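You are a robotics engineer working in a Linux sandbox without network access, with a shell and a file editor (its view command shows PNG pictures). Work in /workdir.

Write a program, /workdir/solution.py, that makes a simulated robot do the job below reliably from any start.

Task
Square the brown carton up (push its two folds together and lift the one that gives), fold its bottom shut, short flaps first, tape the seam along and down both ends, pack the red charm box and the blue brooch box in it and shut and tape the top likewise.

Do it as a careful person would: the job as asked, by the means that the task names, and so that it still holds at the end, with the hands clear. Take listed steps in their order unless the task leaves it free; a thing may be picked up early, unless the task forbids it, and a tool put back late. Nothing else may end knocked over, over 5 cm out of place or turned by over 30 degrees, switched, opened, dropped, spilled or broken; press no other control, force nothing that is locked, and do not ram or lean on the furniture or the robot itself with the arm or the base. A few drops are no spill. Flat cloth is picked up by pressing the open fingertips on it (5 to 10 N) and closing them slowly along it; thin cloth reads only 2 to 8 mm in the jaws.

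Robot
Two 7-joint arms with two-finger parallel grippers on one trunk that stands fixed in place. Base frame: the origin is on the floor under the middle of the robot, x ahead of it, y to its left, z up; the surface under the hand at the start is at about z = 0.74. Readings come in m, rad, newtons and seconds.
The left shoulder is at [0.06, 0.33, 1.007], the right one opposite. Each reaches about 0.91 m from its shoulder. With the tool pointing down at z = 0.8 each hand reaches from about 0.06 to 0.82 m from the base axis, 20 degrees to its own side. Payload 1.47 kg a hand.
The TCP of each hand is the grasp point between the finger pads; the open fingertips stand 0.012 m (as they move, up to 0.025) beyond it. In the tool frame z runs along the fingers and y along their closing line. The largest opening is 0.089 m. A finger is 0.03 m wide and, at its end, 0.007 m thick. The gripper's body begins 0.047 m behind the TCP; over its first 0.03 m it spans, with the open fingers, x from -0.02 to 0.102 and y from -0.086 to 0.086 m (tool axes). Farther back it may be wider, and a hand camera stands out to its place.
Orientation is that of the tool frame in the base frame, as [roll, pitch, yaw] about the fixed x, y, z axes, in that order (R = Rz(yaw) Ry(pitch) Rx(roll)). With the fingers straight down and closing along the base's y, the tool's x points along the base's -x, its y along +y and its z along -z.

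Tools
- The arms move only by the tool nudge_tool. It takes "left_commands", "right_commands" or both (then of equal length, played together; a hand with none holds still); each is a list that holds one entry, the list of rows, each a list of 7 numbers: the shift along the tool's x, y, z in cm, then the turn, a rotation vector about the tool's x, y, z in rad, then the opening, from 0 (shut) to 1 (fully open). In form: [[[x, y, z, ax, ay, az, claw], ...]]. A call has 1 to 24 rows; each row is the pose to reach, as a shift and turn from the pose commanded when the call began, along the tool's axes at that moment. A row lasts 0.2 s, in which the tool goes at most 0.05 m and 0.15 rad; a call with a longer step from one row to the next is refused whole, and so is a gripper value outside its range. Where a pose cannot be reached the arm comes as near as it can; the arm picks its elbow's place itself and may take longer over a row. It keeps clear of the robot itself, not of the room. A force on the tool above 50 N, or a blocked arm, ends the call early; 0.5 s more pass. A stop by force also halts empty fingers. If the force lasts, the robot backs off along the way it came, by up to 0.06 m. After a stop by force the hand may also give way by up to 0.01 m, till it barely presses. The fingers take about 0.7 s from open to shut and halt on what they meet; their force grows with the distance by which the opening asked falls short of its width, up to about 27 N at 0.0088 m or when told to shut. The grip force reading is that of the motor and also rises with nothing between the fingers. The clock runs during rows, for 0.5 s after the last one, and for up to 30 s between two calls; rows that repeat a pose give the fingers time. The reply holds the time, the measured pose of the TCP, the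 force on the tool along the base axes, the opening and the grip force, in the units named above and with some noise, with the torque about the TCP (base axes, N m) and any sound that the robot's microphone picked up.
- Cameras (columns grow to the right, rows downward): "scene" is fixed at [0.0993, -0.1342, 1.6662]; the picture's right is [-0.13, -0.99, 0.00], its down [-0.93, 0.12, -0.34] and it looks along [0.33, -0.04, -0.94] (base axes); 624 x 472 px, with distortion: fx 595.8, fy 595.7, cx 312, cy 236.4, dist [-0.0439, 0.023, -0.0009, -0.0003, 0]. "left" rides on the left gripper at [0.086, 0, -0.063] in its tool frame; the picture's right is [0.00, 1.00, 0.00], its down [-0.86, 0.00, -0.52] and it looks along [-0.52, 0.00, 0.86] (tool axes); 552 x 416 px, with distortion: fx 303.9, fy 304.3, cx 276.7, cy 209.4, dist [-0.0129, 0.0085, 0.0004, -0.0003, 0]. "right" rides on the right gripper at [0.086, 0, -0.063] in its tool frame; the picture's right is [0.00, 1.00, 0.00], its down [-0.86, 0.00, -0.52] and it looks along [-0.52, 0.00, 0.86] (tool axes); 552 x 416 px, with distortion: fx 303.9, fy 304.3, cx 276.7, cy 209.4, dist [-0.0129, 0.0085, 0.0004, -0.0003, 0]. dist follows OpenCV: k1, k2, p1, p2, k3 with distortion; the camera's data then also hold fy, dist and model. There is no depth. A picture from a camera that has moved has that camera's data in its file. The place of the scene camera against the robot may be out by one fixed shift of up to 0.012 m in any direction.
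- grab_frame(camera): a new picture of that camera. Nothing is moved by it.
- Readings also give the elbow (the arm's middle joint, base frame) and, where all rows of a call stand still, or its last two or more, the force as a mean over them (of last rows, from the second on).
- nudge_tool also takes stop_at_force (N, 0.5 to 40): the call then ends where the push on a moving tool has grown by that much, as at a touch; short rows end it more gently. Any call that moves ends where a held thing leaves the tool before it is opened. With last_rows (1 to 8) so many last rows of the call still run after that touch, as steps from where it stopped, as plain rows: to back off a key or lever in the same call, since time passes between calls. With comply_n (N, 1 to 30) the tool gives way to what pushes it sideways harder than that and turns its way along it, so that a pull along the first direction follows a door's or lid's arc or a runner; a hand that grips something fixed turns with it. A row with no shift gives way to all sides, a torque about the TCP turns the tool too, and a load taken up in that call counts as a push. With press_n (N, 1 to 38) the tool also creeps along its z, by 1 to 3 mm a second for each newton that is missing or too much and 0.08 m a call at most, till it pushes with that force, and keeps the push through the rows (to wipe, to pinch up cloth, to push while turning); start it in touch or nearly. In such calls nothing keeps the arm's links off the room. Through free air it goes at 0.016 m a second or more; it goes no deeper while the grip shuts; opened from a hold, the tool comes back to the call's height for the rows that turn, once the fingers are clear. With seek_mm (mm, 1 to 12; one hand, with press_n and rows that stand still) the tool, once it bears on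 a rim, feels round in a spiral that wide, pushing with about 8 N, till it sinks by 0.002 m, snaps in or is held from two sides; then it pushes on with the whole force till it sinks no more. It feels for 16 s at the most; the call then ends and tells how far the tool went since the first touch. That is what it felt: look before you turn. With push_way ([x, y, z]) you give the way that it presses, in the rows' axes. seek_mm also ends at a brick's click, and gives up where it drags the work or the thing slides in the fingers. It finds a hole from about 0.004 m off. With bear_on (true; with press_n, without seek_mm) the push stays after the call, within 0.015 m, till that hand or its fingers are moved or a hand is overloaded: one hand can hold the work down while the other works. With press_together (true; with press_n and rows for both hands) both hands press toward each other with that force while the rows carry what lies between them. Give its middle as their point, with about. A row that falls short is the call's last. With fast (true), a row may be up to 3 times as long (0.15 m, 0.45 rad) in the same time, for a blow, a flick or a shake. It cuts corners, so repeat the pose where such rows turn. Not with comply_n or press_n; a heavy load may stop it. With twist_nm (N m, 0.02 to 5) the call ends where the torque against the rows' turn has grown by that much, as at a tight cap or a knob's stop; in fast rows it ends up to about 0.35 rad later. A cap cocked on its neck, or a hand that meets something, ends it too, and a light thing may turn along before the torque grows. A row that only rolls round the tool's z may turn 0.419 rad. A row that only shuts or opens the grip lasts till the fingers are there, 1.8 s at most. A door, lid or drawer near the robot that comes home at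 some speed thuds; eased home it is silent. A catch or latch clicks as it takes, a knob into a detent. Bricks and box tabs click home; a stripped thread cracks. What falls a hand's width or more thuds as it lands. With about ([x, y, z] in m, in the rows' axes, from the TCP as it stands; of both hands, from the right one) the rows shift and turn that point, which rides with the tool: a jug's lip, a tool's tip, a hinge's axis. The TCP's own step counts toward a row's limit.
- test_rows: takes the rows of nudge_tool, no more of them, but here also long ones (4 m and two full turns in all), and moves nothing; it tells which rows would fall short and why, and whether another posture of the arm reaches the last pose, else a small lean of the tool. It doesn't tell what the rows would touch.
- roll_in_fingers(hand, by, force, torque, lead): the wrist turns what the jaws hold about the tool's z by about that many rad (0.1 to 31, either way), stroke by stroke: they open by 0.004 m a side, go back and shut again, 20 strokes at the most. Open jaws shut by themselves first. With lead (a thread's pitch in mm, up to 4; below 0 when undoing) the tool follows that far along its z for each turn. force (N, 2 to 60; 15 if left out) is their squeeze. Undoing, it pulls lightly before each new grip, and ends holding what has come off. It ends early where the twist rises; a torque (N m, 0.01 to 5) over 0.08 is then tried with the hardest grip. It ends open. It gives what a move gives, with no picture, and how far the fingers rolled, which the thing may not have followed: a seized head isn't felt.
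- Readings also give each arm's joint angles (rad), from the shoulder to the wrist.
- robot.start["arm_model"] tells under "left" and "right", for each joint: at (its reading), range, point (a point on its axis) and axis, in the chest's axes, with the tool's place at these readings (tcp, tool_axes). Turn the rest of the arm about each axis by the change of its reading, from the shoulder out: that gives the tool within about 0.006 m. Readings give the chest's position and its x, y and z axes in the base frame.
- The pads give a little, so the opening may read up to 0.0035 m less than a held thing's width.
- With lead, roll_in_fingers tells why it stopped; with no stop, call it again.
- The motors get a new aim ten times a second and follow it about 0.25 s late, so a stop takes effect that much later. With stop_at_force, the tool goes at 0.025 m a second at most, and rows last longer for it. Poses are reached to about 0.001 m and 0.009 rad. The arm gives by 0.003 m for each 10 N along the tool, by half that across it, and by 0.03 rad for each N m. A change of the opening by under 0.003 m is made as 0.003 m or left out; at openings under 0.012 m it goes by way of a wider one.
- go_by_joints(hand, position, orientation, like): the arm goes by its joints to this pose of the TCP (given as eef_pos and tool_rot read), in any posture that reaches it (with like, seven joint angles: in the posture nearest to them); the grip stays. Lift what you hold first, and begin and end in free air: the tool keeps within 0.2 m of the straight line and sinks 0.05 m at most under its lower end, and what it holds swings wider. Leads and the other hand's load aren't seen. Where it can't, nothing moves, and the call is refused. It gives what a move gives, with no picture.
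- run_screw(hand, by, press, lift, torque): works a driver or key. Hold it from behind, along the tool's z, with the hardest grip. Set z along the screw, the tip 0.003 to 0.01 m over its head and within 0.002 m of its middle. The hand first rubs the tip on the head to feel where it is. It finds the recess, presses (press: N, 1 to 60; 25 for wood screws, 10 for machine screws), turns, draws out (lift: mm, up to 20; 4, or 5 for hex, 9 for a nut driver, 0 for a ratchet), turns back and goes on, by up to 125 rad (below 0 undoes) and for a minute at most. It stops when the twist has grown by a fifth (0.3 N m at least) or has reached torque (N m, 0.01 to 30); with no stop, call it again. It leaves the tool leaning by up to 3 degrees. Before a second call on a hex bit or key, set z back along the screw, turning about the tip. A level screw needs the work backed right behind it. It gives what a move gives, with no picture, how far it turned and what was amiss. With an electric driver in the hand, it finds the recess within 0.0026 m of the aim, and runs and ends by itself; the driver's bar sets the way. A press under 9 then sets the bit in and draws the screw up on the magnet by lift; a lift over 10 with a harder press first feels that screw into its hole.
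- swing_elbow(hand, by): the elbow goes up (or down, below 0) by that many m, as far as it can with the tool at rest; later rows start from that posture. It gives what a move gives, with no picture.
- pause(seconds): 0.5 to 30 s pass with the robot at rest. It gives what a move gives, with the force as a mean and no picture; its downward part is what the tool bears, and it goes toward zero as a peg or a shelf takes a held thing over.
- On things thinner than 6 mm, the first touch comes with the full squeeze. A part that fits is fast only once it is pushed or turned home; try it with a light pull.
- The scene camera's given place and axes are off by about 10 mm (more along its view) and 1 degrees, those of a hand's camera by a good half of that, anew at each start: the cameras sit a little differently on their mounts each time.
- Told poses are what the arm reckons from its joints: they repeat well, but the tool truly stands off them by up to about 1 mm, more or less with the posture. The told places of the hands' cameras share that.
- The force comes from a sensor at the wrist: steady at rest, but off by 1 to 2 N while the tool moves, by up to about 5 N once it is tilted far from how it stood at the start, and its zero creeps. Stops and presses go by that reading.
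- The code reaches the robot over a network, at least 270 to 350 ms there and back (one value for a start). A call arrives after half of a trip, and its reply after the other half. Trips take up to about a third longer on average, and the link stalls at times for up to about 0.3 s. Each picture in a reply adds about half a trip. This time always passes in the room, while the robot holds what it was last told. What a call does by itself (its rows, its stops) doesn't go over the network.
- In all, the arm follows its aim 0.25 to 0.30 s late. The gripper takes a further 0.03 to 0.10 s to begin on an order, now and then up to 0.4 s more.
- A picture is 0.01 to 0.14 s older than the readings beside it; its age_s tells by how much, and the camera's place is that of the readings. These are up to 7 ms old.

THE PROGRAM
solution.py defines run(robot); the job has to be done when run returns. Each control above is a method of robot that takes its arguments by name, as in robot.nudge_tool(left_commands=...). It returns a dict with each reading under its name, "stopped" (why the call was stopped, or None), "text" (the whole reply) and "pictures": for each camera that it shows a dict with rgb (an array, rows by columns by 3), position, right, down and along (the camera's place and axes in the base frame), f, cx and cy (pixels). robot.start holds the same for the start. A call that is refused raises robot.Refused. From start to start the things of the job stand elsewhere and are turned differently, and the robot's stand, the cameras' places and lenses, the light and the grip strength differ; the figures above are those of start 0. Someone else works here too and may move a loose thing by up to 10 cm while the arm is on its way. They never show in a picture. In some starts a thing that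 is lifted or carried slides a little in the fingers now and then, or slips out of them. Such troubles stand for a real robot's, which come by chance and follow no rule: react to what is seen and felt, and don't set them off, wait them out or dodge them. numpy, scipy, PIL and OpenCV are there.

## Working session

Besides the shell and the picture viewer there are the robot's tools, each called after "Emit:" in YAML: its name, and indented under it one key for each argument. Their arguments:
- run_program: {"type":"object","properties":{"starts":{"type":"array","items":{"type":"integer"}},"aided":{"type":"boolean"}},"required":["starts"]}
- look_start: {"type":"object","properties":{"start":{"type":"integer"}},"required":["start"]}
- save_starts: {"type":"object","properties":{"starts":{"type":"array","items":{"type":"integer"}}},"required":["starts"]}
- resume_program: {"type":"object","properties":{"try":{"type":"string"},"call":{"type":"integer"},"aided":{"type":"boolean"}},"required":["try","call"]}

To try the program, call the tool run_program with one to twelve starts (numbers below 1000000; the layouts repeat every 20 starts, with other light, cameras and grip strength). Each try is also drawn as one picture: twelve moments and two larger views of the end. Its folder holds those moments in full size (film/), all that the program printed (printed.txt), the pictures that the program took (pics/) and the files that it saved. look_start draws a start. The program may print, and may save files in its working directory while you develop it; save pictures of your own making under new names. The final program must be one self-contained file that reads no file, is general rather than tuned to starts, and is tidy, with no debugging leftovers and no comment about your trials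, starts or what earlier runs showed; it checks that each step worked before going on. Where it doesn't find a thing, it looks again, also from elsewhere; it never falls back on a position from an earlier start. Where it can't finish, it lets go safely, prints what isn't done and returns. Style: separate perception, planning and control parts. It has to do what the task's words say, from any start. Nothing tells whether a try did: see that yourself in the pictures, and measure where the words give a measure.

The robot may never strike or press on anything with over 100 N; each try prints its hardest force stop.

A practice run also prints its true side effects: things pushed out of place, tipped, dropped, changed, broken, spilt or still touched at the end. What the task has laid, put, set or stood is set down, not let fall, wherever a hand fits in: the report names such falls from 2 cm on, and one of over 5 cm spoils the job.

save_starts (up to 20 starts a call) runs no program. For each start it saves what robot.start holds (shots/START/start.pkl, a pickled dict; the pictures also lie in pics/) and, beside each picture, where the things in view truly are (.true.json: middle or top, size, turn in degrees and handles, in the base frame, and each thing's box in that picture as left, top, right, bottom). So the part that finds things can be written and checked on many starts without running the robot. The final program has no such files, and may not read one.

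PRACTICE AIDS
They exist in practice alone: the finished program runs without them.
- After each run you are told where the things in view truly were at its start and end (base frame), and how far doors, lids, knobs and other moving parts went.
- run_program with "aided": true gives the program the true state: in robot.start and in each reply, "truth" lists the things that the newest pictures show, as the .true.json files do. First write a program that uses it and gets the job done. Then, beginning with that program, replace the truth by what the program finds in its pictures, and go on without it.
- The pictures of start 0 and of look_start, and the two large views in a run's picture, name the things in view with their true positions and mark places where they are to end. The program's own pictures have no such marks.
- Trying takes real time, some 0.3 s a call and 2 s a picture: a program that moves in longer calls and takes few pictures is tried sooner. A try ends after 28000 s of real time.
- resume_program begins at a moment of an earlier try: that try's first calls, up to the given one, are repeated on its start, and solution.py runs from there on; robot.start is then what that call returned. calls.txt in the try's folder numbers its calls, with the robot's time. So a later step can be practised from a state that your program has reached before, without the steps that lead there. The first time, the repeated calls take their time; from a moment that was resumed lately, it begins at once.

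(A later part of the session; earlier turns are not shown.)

```bash
cd /workdir && ls && wc -l src/*.py && grep -n -A25 "Traceback" runs/102_start174/log.txt | head -60
```

```text
bak
dev
exp
pics
runs
shots
solution.py
src
start0
view
   165 src/10_geometry.py
   129 src/20_robot_model.py
   426 src/25_things.py
   174 src/30_views.py
   263 src/35_finding.py
    96 src/40_watching.py
   185 src/50_motion_planning.py
   300 src/55_skills.py
   359 src/60_tactics.py
   136 src/70_hands.py
    81 src/75_mover.py
   143 src/78_worker.py
    51 src/79_taper.py
   483 src/80_job.py
     2 src/90_run.py
  2993 total
```

```bash
cd /workdir && cat src/25_things.py
```

```text
# ======================================================================================
# Models of the things
# ======================================================================================

TABLE = 0.74
BOARD = 0.0035
HALF_LENGTH, HALF_WIDTH = 0.105, 0.075
LONG_HINGE, SHORT_HINGE, FLAP = 0.0504, 0.0464, 0.0766
BOTTOM, TOP = -1, 1
FLAT_SKEW = 2.0
ROLLER, ROLL_CENTRE, ROLL_RADIUS, GUN_HALF_WIDTH = 0.012, vec(-0.105, 0.058, 0.0), 0.055, 0.029
HANDLE_LOW, HANDLE_HIGH = vec(-0.295, 0.022, -0.016), vec(-0.168, 0.044, 0.016)
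BOX_SIZES = {"red": vec(0.120, 0.052, 0.030), "blue": vec(0.085, 0.055, 0.034)}
LEAFLET_SIZE = vec(0.195, 0.42, 0.265)
TABLE_DEPTH = 0.62


class Solid(NamedTuple):
    """A convex body of one colour; one with none only hides the others. With a normal, it is a one-sided face."""
    vertices: np.ndarray
    colour: str = ""
    normal: np.ndarray = None

    def shows_to(self, eye):
        return self.normal is None or self.normal @ unit(eye - self.vertices.mean(0)) > 0.08


class Mark(NamedTuple):
    """Level points about a thing's middle that show a colour or, with a negative weight, do not."""
    colour: str
    z: float
    points: np.ndarray
    weight: float


def rectangle(half_x, half_y, count=6):
    t = np.linspace(-1, 1, count, endpoint=False)
    side = np.c_[t, np.ones(count)]
    return np.r_[side, -side, side[:, ::-1] * (1, -1), side[:, ::-1] * (-1, 1)] * (half_x, half_y)


def circle(centre, radius, count=24):
    angles = np.arange(count) * 360 / count
    return centre + radius * np.c_[cos(angles), sin(angles), np.zeros(count)]


@dataclass(frozen=True)
class Thing:
    """Something that lies on the table."""
    pose: Pose

    @property
    def yaw(self):
        return bearing(self.pose.R[:, 0])

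    def moved(self, dx, dy, by):
        return replace(self, pose=Pose(self.pose.p + vec(dx, dy, 0), turn(UP, by) @ self.pose.R))

    def placed(self, spot, yaw):
        return self.moved(*(spot[:2] - self.pose.p[:2]), yaw - self.yaw)

    def varied(self, x):
        """The thing with the changes that a fit may make; doubts() gives their likely sizes."""
        return self.moved(*x[:3])

    def doubts(self):
        return vec(0.02, 0.02, 8.0)

    def upsets(self):
        """The other ways in which it may have come to rest on the table after a fall or a knock."""
        return []

    def proppings(self):
        """Some of the ways in which it may have come to rest on something else."""
        return []

    def distance(self, other, arm=0.15):
        """How far apart two places of the thing are, with a turn counted at an arm."""
        return norm(self.pose.p[:2] - other.pose.p[:2]) + arm * np.radians(abs(wrap(self.yaw - other.yaw)))


@dataclass(frozen=True)
class Box(Thing):
    """x runs along its length or, while it stands on an end, along its width.

    Its deep lid has the colour, its base is cream. upper_side is 1 with the lid up, -1 down and 0 toward y.
    """
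    colour: str = "red"
    upper_side: int = 1
    on_end: bool = False

    @classmethod
    def lying(cls, colour, upper_side=1, on_end=False):
        box = cls(Pose(UP * TABLE, np.eye(3)), colour, upper_side, on_end)
        return replace(box, pose=box.pose.shifted(UP * box.half[2]))

    @property
    def name(self):
        return self.colour + " box"

    @property
    def half(self):
        return BOX_SIZES[self.colour][[0, 1, 2] if self.upper_side else [1, 2, 0] if self.on_end else [0, 2, 1]] / 2

    def upsets(self):
        rests = ((1, False), (-1, False), (0, False), (0, True))
        return [Box.lying(self.colour, *rest).placed(self.pose.p, self.yaw) for rest in rests]

    def distance(self, other, arm=0.15):
        return super().distance(other, min(arm, 2 * self.half[0]))

    def blocks(self):
        return [Block(self.pose.p, self.pose.R, self.half)]

    def skin(self):
        return self.pose.points((CUBE[:, None] + CUBE).reshape(-1, 3) / 2 * self.half)

    def parts(self):
        """By colour, the lid and, unless it is underneath, the base."""
        lidward = self.half * (UP * self.upper_side if self.upper_side else Y)
        shifts = {self.colour: 0.4 * lidward, **({"cream": -0.6 * lidward} if self.upper_side < 1 else {})}
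        return {colour: Block(self.pose.points(by), self.pose.R, self.half - abs(by)) for colour, by in shifts.items()}

    def solids(self):
        if self.upper_side > 0:
            return [Solid(self.parts()[self.colour].corners(), self.colour)]
        return [Solid(corners, colour, out) for colour, part in self.parts().items() for corners, out in part.faces()
                if out @ unit(part.centre - self.pose.p) > -0.5]

    def marks(self):
        marks = []
        for colour, (centre, _, half) in self.parts().items():
            middle, covered = self.pose.inverse().points(centre)[:2], self.upper_side < 0 and colour == self.colour
            z, inset = (centre[2], 0.0) if covered else (centre[2] + half[2], 0.006)
            inner, outer = (0.4, -0.4) if colour == "cream" else (1.0 + covered, -0.5)
            marks += [Mark(colour, z, middle + rectangle(*half[:2] - inset), inner),
                      Mark(colour, z, middle + rectangle(*half[:2] + 0.012), outer)]
        return marks


@dataclass(frozen=True)
class Gun(Thing):
    """The origin is the middle of the roller; x points to the nose, y to the roll, z along the roller.

    One that is propped lies or leans on something, at any height and tilt.
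    """
    propped: bool = False
    name = "tape gun"
    PLATE = ((0.006, -0.005), (0.006, 0.006), (-0.076, 0.074), (-0.18, 0.07), (-0.18, 0.012))
    SPHERES = np.array([(-0.008, 0.006, 0, 0.030), (-0.045, 0.022, 0, 0.034)]
                       + [(*centre, 0.036) for centre in circle(ROLL_CENTRE, 0.027, 6)]
                       + [(x, 0.033, 0, 0.021) for x in (-0.185, -0.22, -0.255, -0.285)])

    @classmethod
    def lying(cls):
        return cls(Pose(vec(0, 0, TABLE + GUN_HALF_WIDTH), np.eye(3)))

    @property
    def upper_side(self):
        """Which end of the roller is up, or 0 while it stands."""
        return int(np.round(self.pose.R[2, 2]))

    @property
    def roll_centre(self):
        return self.pose.points(ROLL_CENTRE)

    def lies_like(self, other):
        return (self.upper_side, self.propped) == (other.upper_side, other.propped) and self.distance(other) < 0.04

    def upsets(self):
        """On either side, on its roller and on its roll."""
        rests = ((0, 0, GUN_HALF_WIDTH), (180, 0, 0.025), (90, -6.6, ROLLER), (-90, -21, 0.147))
        return [Gun(Pose(at_height(self.pose.p, TABLE + z), turn(UP, self.yaw) @ turn(Y, pitch) @ turn(X, roll)))
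                for roll, pitch, z in rests]

    def proppings(self):
        def propped(roll, pitch, height):
            gun = Gun(Pose(self.pose.p, turn(Y, pitch) @ turn(X, roll)))
            return Gun(gun.pose.shifted(UP * (TABLE + height - gun.skin()[:, 2].min())), propped=True)

        ways = ((0, 0.015), (0, 0.1), (25, 0.0), (-25, 0.0), (55, 0.0))
        return [propped(roll, *way) for roll in (0, 90, 180, -90) for way in ways]

    def settled(self):
        """The same, resting on the table in the way that is nearest."""
        rests = [rest for rest in self.upsets() if rest.upper_side == self.upper_side]
        return max(rests, key=lambda rest: rest.pose.R[2] @ self.pose.R[2])

    def varied(self, x):
        if not self.propped:
            return super().varied(x)
        R, pivot = from_rotvec(x[3:]), self.roll_centre
        return replace(self, pose=Pose(pivot + x[:3] + R @ (self.pose.p - pivot), R @ self.pose.R))

    def doubts(self):
        return np.repeat((0.02, 0.2), 3) if self.propped else super().doubts()

    def skin(self):
        return np.concatenate([block.corners() for block in self.blocks()])

    def rolled(self, by):
        """A gun that lies on a side, turned about its length round the edge that stays on the table."""
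        R = turn(heading(self.yaw), by)
        pivot = at_height(min(self.skin(), key=lambda corner: R[2] @ corner), TABLE)
        return Gun(Pose(pivot + R @ (self.pose.p - pivot), R @ self.pose.R))

    def blocks(self):
        z = GUN_HALF_WIDTH
        roll = [Block(self.roll_centre, self.pose.R @ turn(UP, a), vec(0.053, 0.022, z)) for a in (0, 45, 90, 135)]
        return roll + [Block.between((-0.295, 0.021, -z), (-0.16, 0.046, 0.017), self.pose),
                       Block.between((-0.07, -0.012, -z), (0.012, 0.04, z), self.pose)]

    def solids(self):
        def disc(radius, low, high):
            return self.pose.points(np.concatenate([circle(ROLL_CENTRE + UP * z, radius) for z in (low, high)]))

        plate = self.pose.points(np.c_[self.PLATE, np.full(len(self.PLATE), -GUN_HALF_WIDTH)])
        side = Solid(plate) if self.pose.R[2, 2] < -0.7 else Solid(disc(0.037, 0.024, 0.025), "red")
        return [Solid(disc(ROLL_RADIUS, -0.024, 0.024), "orange"), side,
                Solid(Block.between(HANDLE_LOW, HANDLE_HIGH, self.pose).corners(), "red")]

    def marks(self):
        def mark(colour, local, above, weight):
            points = local @ self.pose.R.T @ turn(UP, self.yaw)
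            return Mark(colour, self.pose.p[2] + points[:, 2].mean() + above, points[:, :2], weight)

        handle = mark("red", np.linspace((-0.285, 0.033, 0), (-0.185, 0.033, 0), 12), 0.012, 0.4)
        if not self.upper_side:
            return [handle, mark("orange", ROLL_CENTRE + rectangle(0.03, 0.014) @ (X, UP), 0.045, 0.6)]
        return [handle, mark("orange", circle(ROLL_CENTRE, 0.046), 0.024, 0.4),
                mark("red", circle(ROLL_CENTRE, 0.028), 0.024, 0.2)]


@dataclass(frozen=True)
class Carton(Thing):
    """x runs along the seam and z toward the top flaps; the origin is the middle of the tube.

    skew is the angle between its walls. flaps holds, for the bottom and for the top, how far the
    short flaps at -x and +x and the long flaps at -y and +y are folded in; taped holds the ends that are sealed.
    """
    skew: float = 90.0
    flaps: dict = field(default_factory=lambda: {BOTTOM: np.zeros(4), TOP: np.zeros(4)})
    taped: tuple = ()
    name = "carton"

    @classmethod
    def flat(cls):
        return cls(Pose(np.zeros(3), frame(vec(0, 1, 0), vec(1, 0, 0))), FLAT_SKEW).settled()

    @property
    def upper_end(self):
        """Which end is up, or 0 while it lies on a wall."""
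        return int(np.round(self.pose.R[2, 2]))

    @property
    def yaw(self):
        axes = self.pose.R
        return bearing(axes[:, 0] if abs(axes[2, 0]) < 0.7 else axes[:, 1])

    @property
    def short_flaps(self):
        return self.flaps[self.upper_end][:2]

    @property
    def long_flaps(self):
        return self.flaps[self.upper_end][2:]

    @property
    def floor_height(self):
        return self.pose.p[2] - SHORT_HINGE

    @property
    def lid_height(self):
        return self.pose.p[2] + LONG_HINGE + BOARD

    def panels(self):
        """Corners of the four walls and the eight flaps."""
        along, across = vec(1, 0, 0), vec(cos(self.skew), -sin(self.skew), 0)
        panels = []
        for index, (middle, edge, hinge) in enumerate(((-along * HALF_LENGTH, across * HALF_WIDTH, SHORT_HINGE),
                                                       (along * HALF_LENGTH, -across * HALF_WIDTH, SHORT_HINGE),
                                                       (across * HALF_WIDTH, along * HALF_LENGTH, LONG_HINGE),
                                                       (-across * HALF_WIDTH, -along * HALF_LENGTH, LONG_HINGE))):
            out = unit(np.cross(edge, UP))
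            panels.append(middle + out * BOARD / 2 + CUBE @ np.array([edge, out * BOARD / 2, UP * hinge]))
            for end, angles in self.flaps.items():
                tipward = end * UP * cos(angles[index]) - out * sin(angles[index])
                face = end * UP * sin(angles[index]) + out * cos(angles[index])
                halves = np.array([edge - unit(edge) * 0.002, face * BOARD / 2, tipward * FLAP / 2])
                panels.append(middle + end * UP * hinge + halves[1] + halves[2] + CUBE @ halves)
        return self.pose.points(np.array(panels))

    def skin(self):
        """Points all over its panels."""
        a, b = np.meshgrid(np.linspace(0, 1, 6), np.linspace(0, 1, 3))
        corners = self.panels()[:, None, :, :]
        first = corners[..., 0, :]
        return (first + a.reshape(-1, 1) * (corners[..., 4, :] - first)
                + b.reshape(-1, 1) * (corners[..., 1, :] - first)).reshape(-1, 3)

    def settled(self):
        """The same, resting on the table with the face that is lowest."""
        normals = np.array([Y, UP, vec(sin(self.skew), cos(self.skew), 0)]) @ self.pose.R.T
        upward = max([*normals, *-normals], key=lambda normal: normal[2])
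        level = replace(self, pose=Pose(self.pose.p, swing_onto(upward, UP) @ self.pose.R))
        return replace(level, pose=level.pose.shifted(UP * (TABLE - level.panels()[..., 2].min())))

    def opened(self, skew):
        """The same at another skew, with the wall that it lies on where it is."""
        by = self.pose.R[:, 0] * HALF_WIDTH * (cos(skew) - cos(self.skew))
        return replace(self, skew=skew, pose=self.pose.shifted(by)).settled()

    def folded(self, short=None, long=None):
        """The same with the upper end's short or long flaps at an angle."""
        angles = self.flaps[self.upper_end].copy()
        for which, angle in ((slice(0, 2), short), (slice(2, 4), long)):
            if angle is not None:
                angles[which] = angle
        return replace(self, flaps={**self.flaps, self.upper_end: angles})

    def sealed(self):
        return replace(self.folded(90, 90), taped=(*self.taped, self.upper_end))

    def tipped(self, axis, by):
        """The same, turned about a level axis, with its lowest point on the table."""
        turned = replace(self, pose=Pose(self.pose.p, turn(axis, by) @ self.pose.R))
        return replace(turned, pose=turned.pose.shifted(UP * (TABLE - turned.panels()[..., 2].min())))

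    def upsets(self):
        return [self.tipped(axis, by).settled() for axis in self.pose.R.T[:2] for by in (90, -90) if self.upper_end]

    def bounds(self, origin):
        """Its least and greatest coordinates in a frame."""
        corners = origin.inverse().points(self.panels().reshape(-1, 3))
        return corners.min(0), corners.max(0)

    def blocks(self):
        return [Block.between(*self.bounds(self.pose), self.pose)]

    def solids(self):
        return [Solid(corners, "tan") for corners in self.panels()]

    def marks(self):
        low, high = self.bounds(Pose(at_height(self.pose.p, 0), turn(UP, self.yaw)))
        middle, half = (low + high)[:2] / 2, (high - low)[:2] / 2
        top = high[2]
        if self.upper_end:
            top = self.lid_height if self.long_flaps.min() > 30 else top - 0.005
        return [Mark("tan", top, middle + rectangle(*half - 0.008)[np.abs(rectangle(1, 1)[:, 1]) > 0.6], 0.6),
                Mark("tan", TABLE + 0.007, middle + rectangle(*half - 0.008), 0.4),
                Mark("tan", top, middle + rectangle(*half + 0.012), -0.6)]

    def varied(self, x):
        carton = replace(self.moved(*x[:3]), skew=self.skew + x[3])
        if self.upper_end:
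            return replace(carton, flaps={**self.flaps, self.upper_end: self.flaps[self.upper_end] + x[4:]})
        return carton.settled()

    def doubts(self):
        flaps = []
        if self.upper_end:
            covered = self.long_flaps.max() > 30
            flaps = np.repeat((0.01 if covered else 4.0, 0.01 if self.upper_end in self.taped else 4.0), 2)
        return np.r_[super().doubts(), 0.01 if self.skew < 5 else 1.0 if self.taped else 4.0, flaps]


class Table(NamedTuple):
    """x runs from the near edge away from the robot, y from the right edge to the left."""
    pose: Pose
    width: float

    def inset(self, points):
        """How far inside the top's outline points are."""
        x, y, _ = np.moveaxis(self.pose.inverse().points(points), -1, 0)
        return np.minimum.reduce([x, TABLE_DEPTH - x, y, self.width - y])


ROBOT_STAND = [Block.between((-0.3, -0.6, 0.0), (0.17, 0.6, TABLE)),
               Block.between((-0.3, -0.12, 0.0), (-0.04, 0.12, 2.0))]
UNSEEN_ROOM = ROBOT_STAND + [Block.between((0.2, -1.2, 0.0), (1.3, 1.2, 0.86)),
                             Block.between((0.57, -1.2, 0.0), (1.3, 1.2, 1.03))]


class World:
    """The table, what stands around it, and by name the things that lie on it."""

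    def __init__(self, table, leaflet):
        self.table, self.things = table, {}
        wall = (TABLE_DEPTH, -2, 0), (2, 2, 3)
        next_table = (-0.15, -2, 0), (1, -0.09, TABLE + 0.06)
        next_leaflet = (0.36, -2, 0), (1, -0.13, TABLE + 0.3)
        around = [Block.between(*span, table.pose) for span in (wall, next_table, next_leaflet)]
        self.fixtures = ROBOT_STAND + leaflet + around

    def having(self, thing):
        """The same world with a thing at another place."""
        world = copy(self)
        world.things = {**self.things, thing.name: thing}
        return world

    @property
    def middle(self):
        """The middle of the free part of the table."""
        return self.table.pose.points(vec(0.2, self.table.width / 2, TABLE))

    @property
    def boxes(self):
        return [thing for thing in self.things.values() if isinstance(thing, Box)]

    def blocks(self, *but):
        things = [thing for name, thing in self.things.items() if name not in but]
        return self.fixtures + [block for thing in things for block in thing.blocks()]

    def corners(self, *but):
        return np.concatenate([block.corners() for block in self.blocks(*but)])

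    def room(self, points, *but):
        """How far clouds of points are from the nearest obstacle."""
        return np.minimum.reduce([block.distance(points).min(-1) for block in self.blocks(*but)])

    def room_around(self, thing):
        """How far a thing is from everything else."""
        corners = self.corners(thing.name)
        return min(self.room(thing.skin(), thing.name), *(block.distance(corners).min() for block in thing.blocks()))
```

```bash
cd /workdir && cat src/30_views.py src/35_finding.py
```

```text
# ======================================================================================
# Perception: pictures and cameras
# ======================================================================================

# Hue, its leeway, and the strengths of tint at which likeness rises and falls, all against the table's grey.
COLOURS = {"grey": (0, 360, (-1, -0.5, 0.07, 0.13)), "tan": (57, 11, (0.24, 0.33, 0.60, 0.75)),
           "orange": (63, 11, (0.55, 0.70, 3, 4)), "red": (3, 16, (0.35, 0.55, 3, 4)),
           "blue": (-120, 22, (0.14, 0.24, 3, 4)), "cream": (62, 20, (0.04, 0.08, 0.24, 0.32))}
OVEREXPOSED = 235


class View:
    """A picture with the camera that took it and the robot's hull at that moment."""

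    def __init__(self, camera, picture, spheres):
        self.camera = camera
        self.rgb = np.asarray(picture["rgb"], np.uint8)
        self.focal = vec(picture["f"], picture.get("fy", picture["f"]))
        self.middle = vec(picture["cx"], picture["cy"])
        self.dist = np.array(picture.get("dist", np.zeros(5)), float)
        axes = np.column_stack([picture["right"], picture["down"], picture["along"]])
        self.told = Pose(vec(*picture["position"]), Rotation.from_matrix(axes).as_matrix())
        self.pose = self.told
        self.clear = self.clear_of(spheres)
        self.soft = cv2.GaussianBlur(self.rgb.astype(np.float32), (0, 0), 0.7) + 6
        self.shade = np.log(self.soft)
        self.tint = -np.diff(self.shade, axis=2)
        self.grey = np.zeros(2, np.float32)
        self.maps = {}

    def correct(self, mount, grey):
        """Apply what is known of the camera: its true place on its mount and its tint of the table."""
        self.pose, self.grey, self.maps = self.told.carry(mount), np.float32(grey), {}
        return self

    def likeness(self, colour):
        """From 0 to 1, how well each pixel has that colour."""
        if colour not in self.maps:
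            hue, spread, strengths = COLOURS[colour]
            x, y = np.moveaxis(self.tint - self.grey, 2, 0)
            off = np.abs(wrap(np.degrees(np.arctan2(y, x)) - hue))
            like = np.interp(np.hypot(x, y), strengths, (0, 1, 1, 0)) * np.clip(2 - off / spread, 0, 1)
            if colour == "cream":
                like = np.maximum(like, self.soft.min(2) > OVEREXPOSED)
            self.maps[colour] = like.astype(np.float32)
        return self.maps[colour]

    def rays(self, pixels):
        """Directions in the camera's own axes."""
        K = np.array([[self.focal[0], 0, self.middle[0]], [0, self.focal[1], self.middle[1]], [0, 0, 1]])
        flat = cv2.undistortPoints(np.asarray(pixels, float).reshape(-1, 1, 2), K, self.dist)[:, 0]
        return unit(np.c_[flat, np.ones(len(flat))])

    def project(self, points):
        local = (points - self.pose.p) @ self.pose.R
        xy = local[..., :2] / np.maximum(local[..., 2:], 1e-3)
        k1, k2, p1, p2, _ = self.dist
        x, y = np.clip(xy[..., 0], -2, 2), np.clip(xy[..., 1], -2, 2)
        r = x * x + y * y
        radial = 1 + k1 * r + k2 * r * r
        bent = np.stack([x * radial + 2 * p1 * x * y + p2 * (r + 2 * x * x),
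                         y * radial + 2 * p2 * x * y + p1 * (r + 2 * y * y)], -1)
        return bent * self.focal + self.middle

    def clear_of(self, spheres):
        """1 where the robot cannot be in the picture, else 0."""
        height, width = self.rgb.shape[:2]
        grid = np.stack(np.meshgrid(np.arange(1.5, width, 4), np.arange(1.5, height, 4)), -1)
        centres = (spheres[:, :3] - self.told.p) @ self.told.R
        radii, reach = spheres[:, 3] * 1.1 + 0.008, norm(centres)
        seen = (reach > radii + 0.012) & (centres[:, 2] > 0)
        hidden = self.rays(grid) @ unit(centres[seen]).T > np.sqrt(1 - (radii[seen] / reach[seen]) ** 2)
        clear = 1 - hidden.any(1).reshape(grid.shape[:2]).astype(np.float32)
        return cv2.resize(clear, (width, height), interpolation=cv2.INTER_NEAREST)

    def without(self, blocks):
        """The same view, blind where the blocks may hide something."""
        view = copy(self)
        view.clear = self.clear.copy()
        for block in blocks:
            corners = block._replace(half=block.half + 0.004).corners()
            points = np.concatenate([corners + (corner - corners) * t for corner in corners for t in (0, 0.25, 0.5)])
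            points = points[(points - self.pose.p) @ self.pose.R[:, 2] > 0.005]
            if len(points) > 2:
                cv2.fillConvexPoly(view.clear, cv2.convexHull(np.int32(self.project(points))), 0.0)
        return view

    @staticmethod
    def sample(image, pixels):
        """Values of a map between its pixels; 0 outside of it."""
        flat = pixels.reshape(-1, 2).astype(np.float32)
        padded = np.resize(flat, (len(flat) // 1024 + 1, 1024, 2))
        values = cv2.remap(image, padded, None, cv2.INTER_LINEAR, borderMode=cv2.BORDER_CONSTANT)
        return values.reshape(-1, *image.shape[2:])[:len(flat)].reshape(pixels.shape[:-1] + image.shape[2:])


def matched_rays(views):
    """Pairs of rays that meet in a feature: both views' numbers and the directions in their own axes."""
    sift, found, pairs = cv2.SIFT_create(1500, contrastThreshold=0.02, enable_precise_upscale=True), [], []
    for view in views:
        keys, marks = sift.detectAndCompute(cv2.cvtColor(view.rgb, cv2.COLOR_RGB2GRAY), view.clear.astype(np.uint8))
        enough = len(keys) > 10
        found.append(enough and (view.rays([k.pt for k in keys]), np.sqrt(marks / marks.sum(1, keepdims=True))))
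    for i, j in itertools.combinations([k for k, f in enumerate(found) if f], 2):
        (rays_i, marks_i), (rays_j, marks_j) = found[i], found[j]
        base = views[j].told.p - views[i].told.p
        if norm(base) < 0.05:
            continue
        planes = unit(np.cross(base, rays_i @ views[i].told.R.T))
        unlike = np.sqrt(np.maximum(2 - 2 * marks_i @ marks_j.T, 0))
        unlike[np.abs(planes @ views[j].told.R @ rays_j.T) > 0.09] = 2
        order = np.argpartition(unlike, 1, axis=1)[:, :2]
        best, second = np.take_along_axis(unlike, order, 1).T
        mutual = unlike.argmin(0)[order[:, 0]] == np.arange(len(order))
        pairs += [(i, j, rays_i[k], rays_j[order[k, 0]])
                  for k in np.flatnonzero(mutual & (best < 0.75 * second) & (best < 0.5))]
    return [np.array(column) for column in zip(*pairs)]


def calibrate(views):
    """Each camera's true place on its mount, such that the features of all views line up."""
    cameras = sorted({view.camera for view in views})
    doubt = np.array([vec(0.008, 0.008, 0.008, 0.014, 0.014, 0.014) * (1.0 if name == "scene" else 0.55)
                      for name in cameras])
    pairs = matched_rays(views)

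    def corrections(x):
        return {name: Pose(row[:3], from_rotvec(row[3:])) for name, row in zip(cameras, x.reshape(-1, 6) * doubt)}

    def misses(x):
        fixes = corrections(x)
        poses = [view.told.carry(fixes[view.camera]) for view in views]
        p, R = np.array([pose.p for pose in poses]), np.array([pose.R for pose in poses])
        i, j, a, b = pairs
        a, b, base = np.einsum("nij,nj->ni", R[i], a), np.einsum("nij,nj->ni", R[j], b), p[j] - p[i]
        return (np.cross(a, b) * base).sum(1) / np.hypot(norm(np.cross(base, a)), norm(np.cross(base, b)))

    x = np.zeros(doubt.size)
    if not pairs or len(pairs[0]) < 150:
        return corrections(x)
    for scale in (0.03, 0.015, 0.007, 0.004, 0.002, 0.002):
        weight = 1 / (1 + (misses(x) / scale) ** 2) / (3 * scale)
        x = least_squares(lambda y: np.r_[misses(y) * weight, y], x, max_nfev=4).x
    return corrections(x)


def table_tint(views):
    """The commonest near-neutral tint in front of the robot, in the views of one camera."""
    spots = level_grid(np.arange(0.25, 0.7, 0.01), np.arange(-0.5, 0.3, 0.01), TABLE)
    tints = []
    for view in views:
        pixels = view.project(spots)
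        tints.append(view.sample(view.tint, pixels)[view.sample(view.clear, pixels) > 0.99])
    tints, grey = np.concatenate(tints), np.zeros(2)
    for reach in (0.2, 0.12, 0.08, 0.06, 0.05):
        near = tints[norm(tints - grey) < reach]
        grey = np.median(near, 0) if len(near) > 50 else grey
    return grey


def level_grid(xs, ys, z):
    return np.stack(np.broadcast_arrays(xs[:, None], ys[None, :], z), -1)


def colour_at(views, colour, points):
    """The likeness of a colour at points, over the views that show them, and how many do."""
    total, count = 0, 0
    for view in views:
        pixels = view.project(points)
        seen = view.sample(view.clear, pixels)
        total, count = total + seen * view.sample(view.likeness(colour), pixels), count + seen
    return total / np.maximum(count, 1), count


# ======================================================================================
# Perception: finding things
# ======================================================================================

CELL = 0.004
HIDDEN = 0.2


class Sighting(NamedTuple):
    """support is the share of the thing's outline that the pictures bear out, or HIDDEN if too little is in view."""
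    thing: Thing
    support: float


def find_table(views):
    """The grey top, from its near edge and its sides."""
    xs, ys = np.arange(0.0, 1.3, 0.005), np.arange(-1.0, 0.8, 0.005)
    grid = level_grid(xs, ys, TABLE)
    bright = [view.sample(view.shade[..., 1], view.project(grid)) for view in views]
    greys = [colour_at([view], "grey", grid) for view in views]
    total = 0
    for shade, (grey, seen) in zip(bright, greys):
        usual = shade[(grey > 0.5) & (grid[..., 0] > 0.25) & (grid[..., 0] < 0.7)]
        if len(usual):
            total = total + grey * (shade > np.median(usual) - 0.55)
    top = np.float32(total / np.maximum(sum(seen for _, seen in greys), 1))

    def step(profile):
        return np.convolve(profile, np.r_[np.ones(4), 0, -np.ones(4)] / 4, "same")

    best = None
    for yaw in np.arange(-20, 20.1, 0.5):
        turned = grid @ turn(UP, yaw).T
        image = View.sample(top, (turned[..., 1::-1] - (ys[0], xs[0])) / 0.005)
        across, along = step(image[(xs > 0.3) & (xs < 0.7)].mean(0)), step(image[:, (ys > -0.45) & (ys < 0.15)].mean(1))
        near = np.argmax(along * (xs > 0.16) * (xs < 0.55))
        right, left = np.argmax(across * (ys < -0.25)), np.argmin(across * (ys > 0))
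        sharpness = along[near] + across[right] - across[left]
        if best is None or sharpness > best[0]:
            pose = Pose(turn(UP, yaw) @ vec(xs[near], ys[right], 0), turn(UP, yaw))
            best = sharpness, Table(pose, ys[left] - ys[right])
    return best[1] if best[0] > 0.9 else None


def find_leaflet(views, table):
    """Blocks round the leaflet that stands at the back, from the features on its face."""
    i, j, a, b = matched_rays(views)
    p, R = np.array([view.pose.p for view in views]), np.array([view.pose.R for view in views])
    a, b, base = np.einsum("nij,nj->ni", R[i], a), np.einsum("nij,nj->ni", R[j], b), p[j] - p[i]
    normal = np.cross(a, b)
    points = p[i] + a * ((np.cross(base, b) * normal).sum(1) / (normal ** 2).sum(1))[:, None]
    sure = (norm(normal) > 0.2) & (np.abs((base * unit(normal)).sum(1)) < 0.002)
    points = points[sure & (points[:, 2] > TABLE + 0.02) & (points[:, 2] < TABLE + 0.3) & (table.inset(points) > 0)]
    if len(points) < 30:
        return None
    terms = np.c_[np.ones(len(points)), points[:, 1], points[:, 2] - TABLE]
    picks = np.random.default_rng(0).integers(len(points), size=(200, 3))
    planes = (np.linalg.pinv(terms[picks]) @ points[picks, :1])[..., 0]
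    face = np.abs(planes @ terms.T - points[:, 0]) < 0.005
    face = face[face.sum(1).argmax()]
    foot, drift, slant = np.linalg.lstsq(terms[face], points[face, 0], rcond=None)[0]
    axes = frame(UP, vec(1, -drift, 0))
    sideways = np.percentile((points[face] - vec(foot, 0, 0)) @ axes[:, 1], (0.5, 99.5))
    half = max(LEAFLET_SIZE[1] / 2, LEAFLET_SIZE[1] - 0.02 - np.ptp(sideways) / 2)
    stand = Pose(vec(foot, 0, TABLE) + axes[:, 1] * sideways.mean(), axes)
    lean = np.degrees(np.arctan(slant * axes[0, 0]))
    front = Pose(stand.p, axes @ turn(vec(0, 1, 0), lean))
    return [Block.between((0, -half, 0), (0.06, half, LEAFLET_SIZE[2] / cos(lean)), front),
            Block.between((0.1, -half, 0), (LEAFLET_SIZE[0], half, LEAFLET_SIZE[2] * 0.75), stand)]


def likely_places(views, thing, centre, reach, yaws, table, count):
    """The thing at the few places and turns where its colours fit best."""
    marks = thing.marks()
    pad = int(max(norm(mark.points).max() for mark in marks) / CELL) + 2
    cells = 2 * int(reach / CELL / 2)
    xs, ys = (c + CELL * np.arange(-cells - pad, cells + pad + 1) for c in centre[:2])
    scores = np.zeros((len(yaws), cells + 1, cells + 1), np.float32)
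    for mark in marks:
        grid = level_grid(xs, ys, mark.z)
        image = np.float32(colour_at(views, mark.colour, grid)[0] * (table.inset(grid) > -0.03))
        image = cv2.GaussianBlur(image, (0, 0), 0.8) * (mark.weight / len(mark.points))
        for score, yaw in zip(scores, yaws):
            for i, j in np.round(mark.points @ turn(UP, yaw)[:2, :2].T / CELL).astype(int) + pad:
                score += image[i:i + 2 * cells + 1:2, j:j + 2 * cells + 1:2]
    places = []
    for _ in range(count):
        k, i, j = np.unravel_index(scores.argmax(), scores.shape)
        if scores[k, i, j] > 0.2:
            places.append(thing.placed(vec(xs[pad + 2 * i], ys[pad + 2 * j]), yaws[k]))
        scores[np.abs(wrap(yaws - yaws[k])) < 9, max(i - 1, 0):i + 2, max(j - 1, 0):j + 2] = 0
    return places


def outline(view, solids):
    """Points along the solids' outline in a view: two vertex numbers, share, outward normal, colour."""
    vertices = np.concatenate([solid.vertices for solid in solids])
    pixels, depths = np.float32(view.project(vertices)), (vertices - view.pose.p) @ view.pose.R[:, 2]
    covered = {solid.colour: np.zeros(view.clear.shape, np.uint8) for solid in solids}
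    rows, first = [], 0
    for solid in solids:
        own = slice(first, first + len(solid.vertices))
        ring, first = first + cv2.convexHull(pixels[own], returnPoints=False)[:, 0], own.stop
        if depths[own].min() < 0.02 or not solid.shows_to(view.pose.p):
            continue
        cv2.fillConvexPoly(covered[solid.colour], np.int32(pixels[ring] * 16), 1, cv2.LINE_8, 4)
        for a, b in zip(ring, np.roll(ring, -1)):
            dx, dy = pixels[b] - pixels[a]
            count = int(np.hypot(dx, dy) / 6 + 0.6) * bool(solid.colour)
            rows += [(a, b, (k + 0.5) / count, dy, -dx, list(covered).index(solid.colour)) for k in range(count)]
    rows = np.array(rows).reshape(-1, 6)
    a, b, share, normals = rows[:, 0].astype(int), rows[:, 1].astype(int), rows[:, 2:3], unit(rows[:, 3:5])
    colours = np.array(list(covered))[rows[:, 5].astype(int)]
    at = view.project(vertices[a] * (1 - share) + vertices[b] * share)
    keep = np.minimum(view.sample(view.clear, at + 5 * normals), view.sample(view.clear, at - 5 * normals)) > 0.99
    for colour, mask in covered.items():
        outside = view.sample(mask, at + 2.2 * normals) + view.sample(mask, at + 5 * normals) == 0
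        keep &= outside | (colours != colour) & bool(colour)
    return a[keep], b[keep], share[keep], normals[keep], colours[keep]


def nearest_edges(view, at, normals, colours, window):
    """How many pixels outward the colour really ends, and how clearly."""
    offsets = np.arange(-window - 4, window + 4.1, 0.5)
    pixels = at[:, None] + normals[:, None] * offsets[:, None]
    tangents = normals[:, None, ::-1] * (1, -1)
    rgb = 1 + sum(view.sample(view.soft, pixels + k * tangents) for k in (-1.5, 0, 1.5)) / 3
    like = np.zeros(pixels.shape[:2])
    for colour in set(colours):
        like[colours == colour] = view.sample(view.likeness(colour), pixels[colours == colour])
    change, usual = rgb[:, 10:-6] - rgb[:, 6:-10], rgb[:, 8:-8]
    lighter = (change * unit(usual)).sum(-1)
    strength = np.hypot(norm(change - lighter[..., None] * unit(usual)), 0.2 * lighter) / norm(usual)
    inside = np.maximum.reduce([like[:, k:k - 16] for k in (0, 2, 4)])
    outside = np.maximum(like[:, 13:-3], like[:, 15:-1])
    visible = view.sample(view.clear, pixels[:, 8:-8] + 3 * normals[:, None])
    clarity = strength * inside * visible * (1 - 0.85 * outside)
    peak = (clarity / (1 + (offsets[8:-8] / (1.5 * window)) ** 2)).argmax(1)
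    near = strength * (np.abs(np.arange(strength.shape[1]) - peak[:, None]) <= 3)
    near = np.maximum(near - 0.6 * near.max(1, keepdims=True), 0) + 1e-12
    return near @ offsets[8:-8] / near.sum(1), np.clip(clarity[np.arange(len(peak)), peak] / 0.03, 0, 1)


def fit_outline(views, solids_for, doubts, windows=(12, 8, 5, 3, 3)):
    """The changes, of about the size of doubts, with which a model's outline lies on the pictures' edges."""
    x, support = np.zeros(len(doubts)), 0.0
    for window in windows:
        solids = solids_for(x * doubts)
        shapes = np.array([np.concatenate([solid.vertices for solid in solids_for((x + nudge) * doubts)])
                           for nudge in np.r_[np.zeros((1, len(x))), 0.01 * np.eye(len(x))]])
        found = []
        for view in views:
            a, b, share, normals, colours = outline(view, solids)
            if len(a) > 3:
                at = view.project(shapes[:, a] * (1 - share) + shapes[:, b] * share)
                slopes = ((at[1:] - at[0]) * normals).sum(-1).T / 0.01
                found.append((slopes, *nearest_edges(view, at[0], normals, colours, window)))
        if sum(len(f[0]) for f in found) < 20:
            return x * doubts, HIDDEN
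        slopes, gaps, clarity = map(np.concatenate, zip(*found))
        step = np.zeros(len(x))
        for scale in (window, window / 2, window / 3, window / 3):
            weight = 0.2 * clarity / (1 + ((gaps - slopes @ step) / scale) ** 2) ** 2
            step = np.linalg.solve(slopes.T * weight @ slopes + np.eye(len(x)), slopes.T @ (weight * gaps) - x)
        x = x + step
        support = float(np.mean((clarity > 0.4) & (np.abs(gaps - slopes @ step) < 2)))
    return x * doubts, support


def refine(views, thing):
    change, support = fit_outline(views, lambda x: thing.varied(x).solids(), thing.doubts())
    return Sighting(thing.varied(change), support)


def bare_share(views, thing):
    """The share of a thing's silhouette in which the pictures show the bare table."""
    bare = []
    for view in views:
        covered = np.zeros(view.clear.shape, np.uint8)
        for solid in sorted(thing.solids(), key=lambda solid: not solid.colour):
            cv2.fillConvexPoly(covered, cv2.convexHull(np.int32(view.project(solid.vertices))), int(bool(solid.colour)))
        bare.append(view.likeness("grey")[cv2.erode(covered, np.ones((5, 5))) * view.clear > 0])
    return np.concatenate(bare).sum() / (1 + sum(map(len, bare)))


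def refine_held(views, thing, pinch):
    """A thing in the jaws may have slid along the pads, which lie across its y, and turned about the pinch.

    The fit's other changes only take up the camera's errors.
    """
    def slid(x):
        R = from_rotvec(x[3:])
        return replace(thing, pose=thing.pose.carry(Pose(pinch - R @ pinch + x[:3], R)))

    doubts, windows = vec(0.01, 0.0007, 0.004, 0.008, 0.1, 0.008), (40, 24, 12, 8, 5, 5)
    fits = [fit_outline(views, lambda x: slid(x).solids(), doubts, windows[first:]) for first in (3, 1, 0)]
    change, support = next(fit for fit in fits if fit[1] > max(support for _, support in fits) - 0.05)
    return Sighting(slid(change * (1, 0, 1, 0, 1, 0)), support)


def find(views, thing, table, reach=None, turns=180):
    """The best sighting of a thing within reach of where it is thought to be, or else on the whole table."""
    centre = thing.pose.p if reach else table.pose.points(vec(TABLE_DEPTH / 2, table.width / 2, 0))
    yaws = thing.yaw + np.arange(-turns, turns + 1, 5.0)
    guesses = likely_places(views, thing, centre, reach or table.width / 2 + 0.05, yaws, table, 3 if reach else 6)
    return max((refine(views, guess) for guess in guesses + [thing] * bool(reach)),
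               key=lambda sighting: sighting.support, default=Sighting(thing, 0.0))


def right_way_round(views, flat):
    """A flat carton's outline fits two ways; the slots of its upper layer tell which is true."""
    def slot_darkness(carton):
        level = Pose(at_height(carton.pose.p, TABLE + 0.01), turn(UP, carton.yaw))
        spots = level.points(level_grid(np.arange(-0.044, -0.017, 0.001), np.r_[-115:-55:5, 60:120:5] / 1000, 0.0))
        depth = 0.0
        for view in views:
            pixels = view.project(spots)
            seen = view.sample(view.clear, pixels).min(0) > 0.99
            if seen.sum() > 5:
                profile = view.sample(view.shade[..., 1], pixels)[:, seen].mean(1)
                depth += np.median(profile) - profile.min()
        return depth

    return refine(views, max((flat, flat.moved(0, 0, 180)), key=slot_darkness))


def tape_shown(views, carton, end=0):
    """For stretches of the seam, or of the end at 1 or -1, whether tape shows there; None where no view tells.

    Tape differs in tint from the card beside it.
    """
    up = carton.upper_end * UP
    if end:
        normal, middles = end * X, [end * X * (HALF_LENGTH + BOARD) + up * height for height in (0.038, 0.024, 0.009)]
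    else:
        normal, middles = up, [X * along + up * (LONG_HINGE + BOARD) for along in np.linspace(-0.094, 0.094, 10)]
    across = vec(-0.055, -0.047, -0.014, -0.008, 0.008, 0.014, 0.047, 0.055)[:, None, None] * Y
    verdicts = []
    for middle in middles:
        patch = carton.pose.points(middle + across + np.linspace(-0.004, 0.004, 5)[:, None] * np.cross(Y, normal))
        contrasts = []
        for view in views:
            pixels = view.project(patch)
            facing = unit(view.pose.p - carton.pose.points(middle)) @ carton.pose.R @ normal
            if facing > 0.35 and view.sample(view.clear, pixels).min() > 0.99:
                tints = view.sample(view.tint, pixels).mean(1)
                contrasts.append(norm(tints[2:6] - tints[[0, 1, 6, 7]].mean(0)).min())
        verdicts.append(bool(max(contrasts) > 0.055) if contrasts else None)
    return verdicts


def shows_inside(views, carton, box, packed):
    """Whether a good part of a box's lid shows in the carton, or more of its floor is covered than by those packed."""
    spots = level_grid(np.arange(-HALF_LENGTH, HALF_LENGTH, CELL), np.arange(-HALF_WIDTH, HALF_WIDTH, CELL), 0.032)
    spots = at_height(carton.pose.p, carton.floor_height) + spots @ turn(UP, carton.yaw).T

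    def area(*colours):
        return max(sum(colour_at([view], colour, spots)[0].sum() for colour in colours) for view in views) * CELL ** 2

    taken = sum(4 * known.half[:2].prod() for known in packed)
    return area(box.colour) > 0.15 * BOX_SIZES[box.colour][:2].prod() or area(*BOX_SIZES, "cream") > taken + 0.003
```

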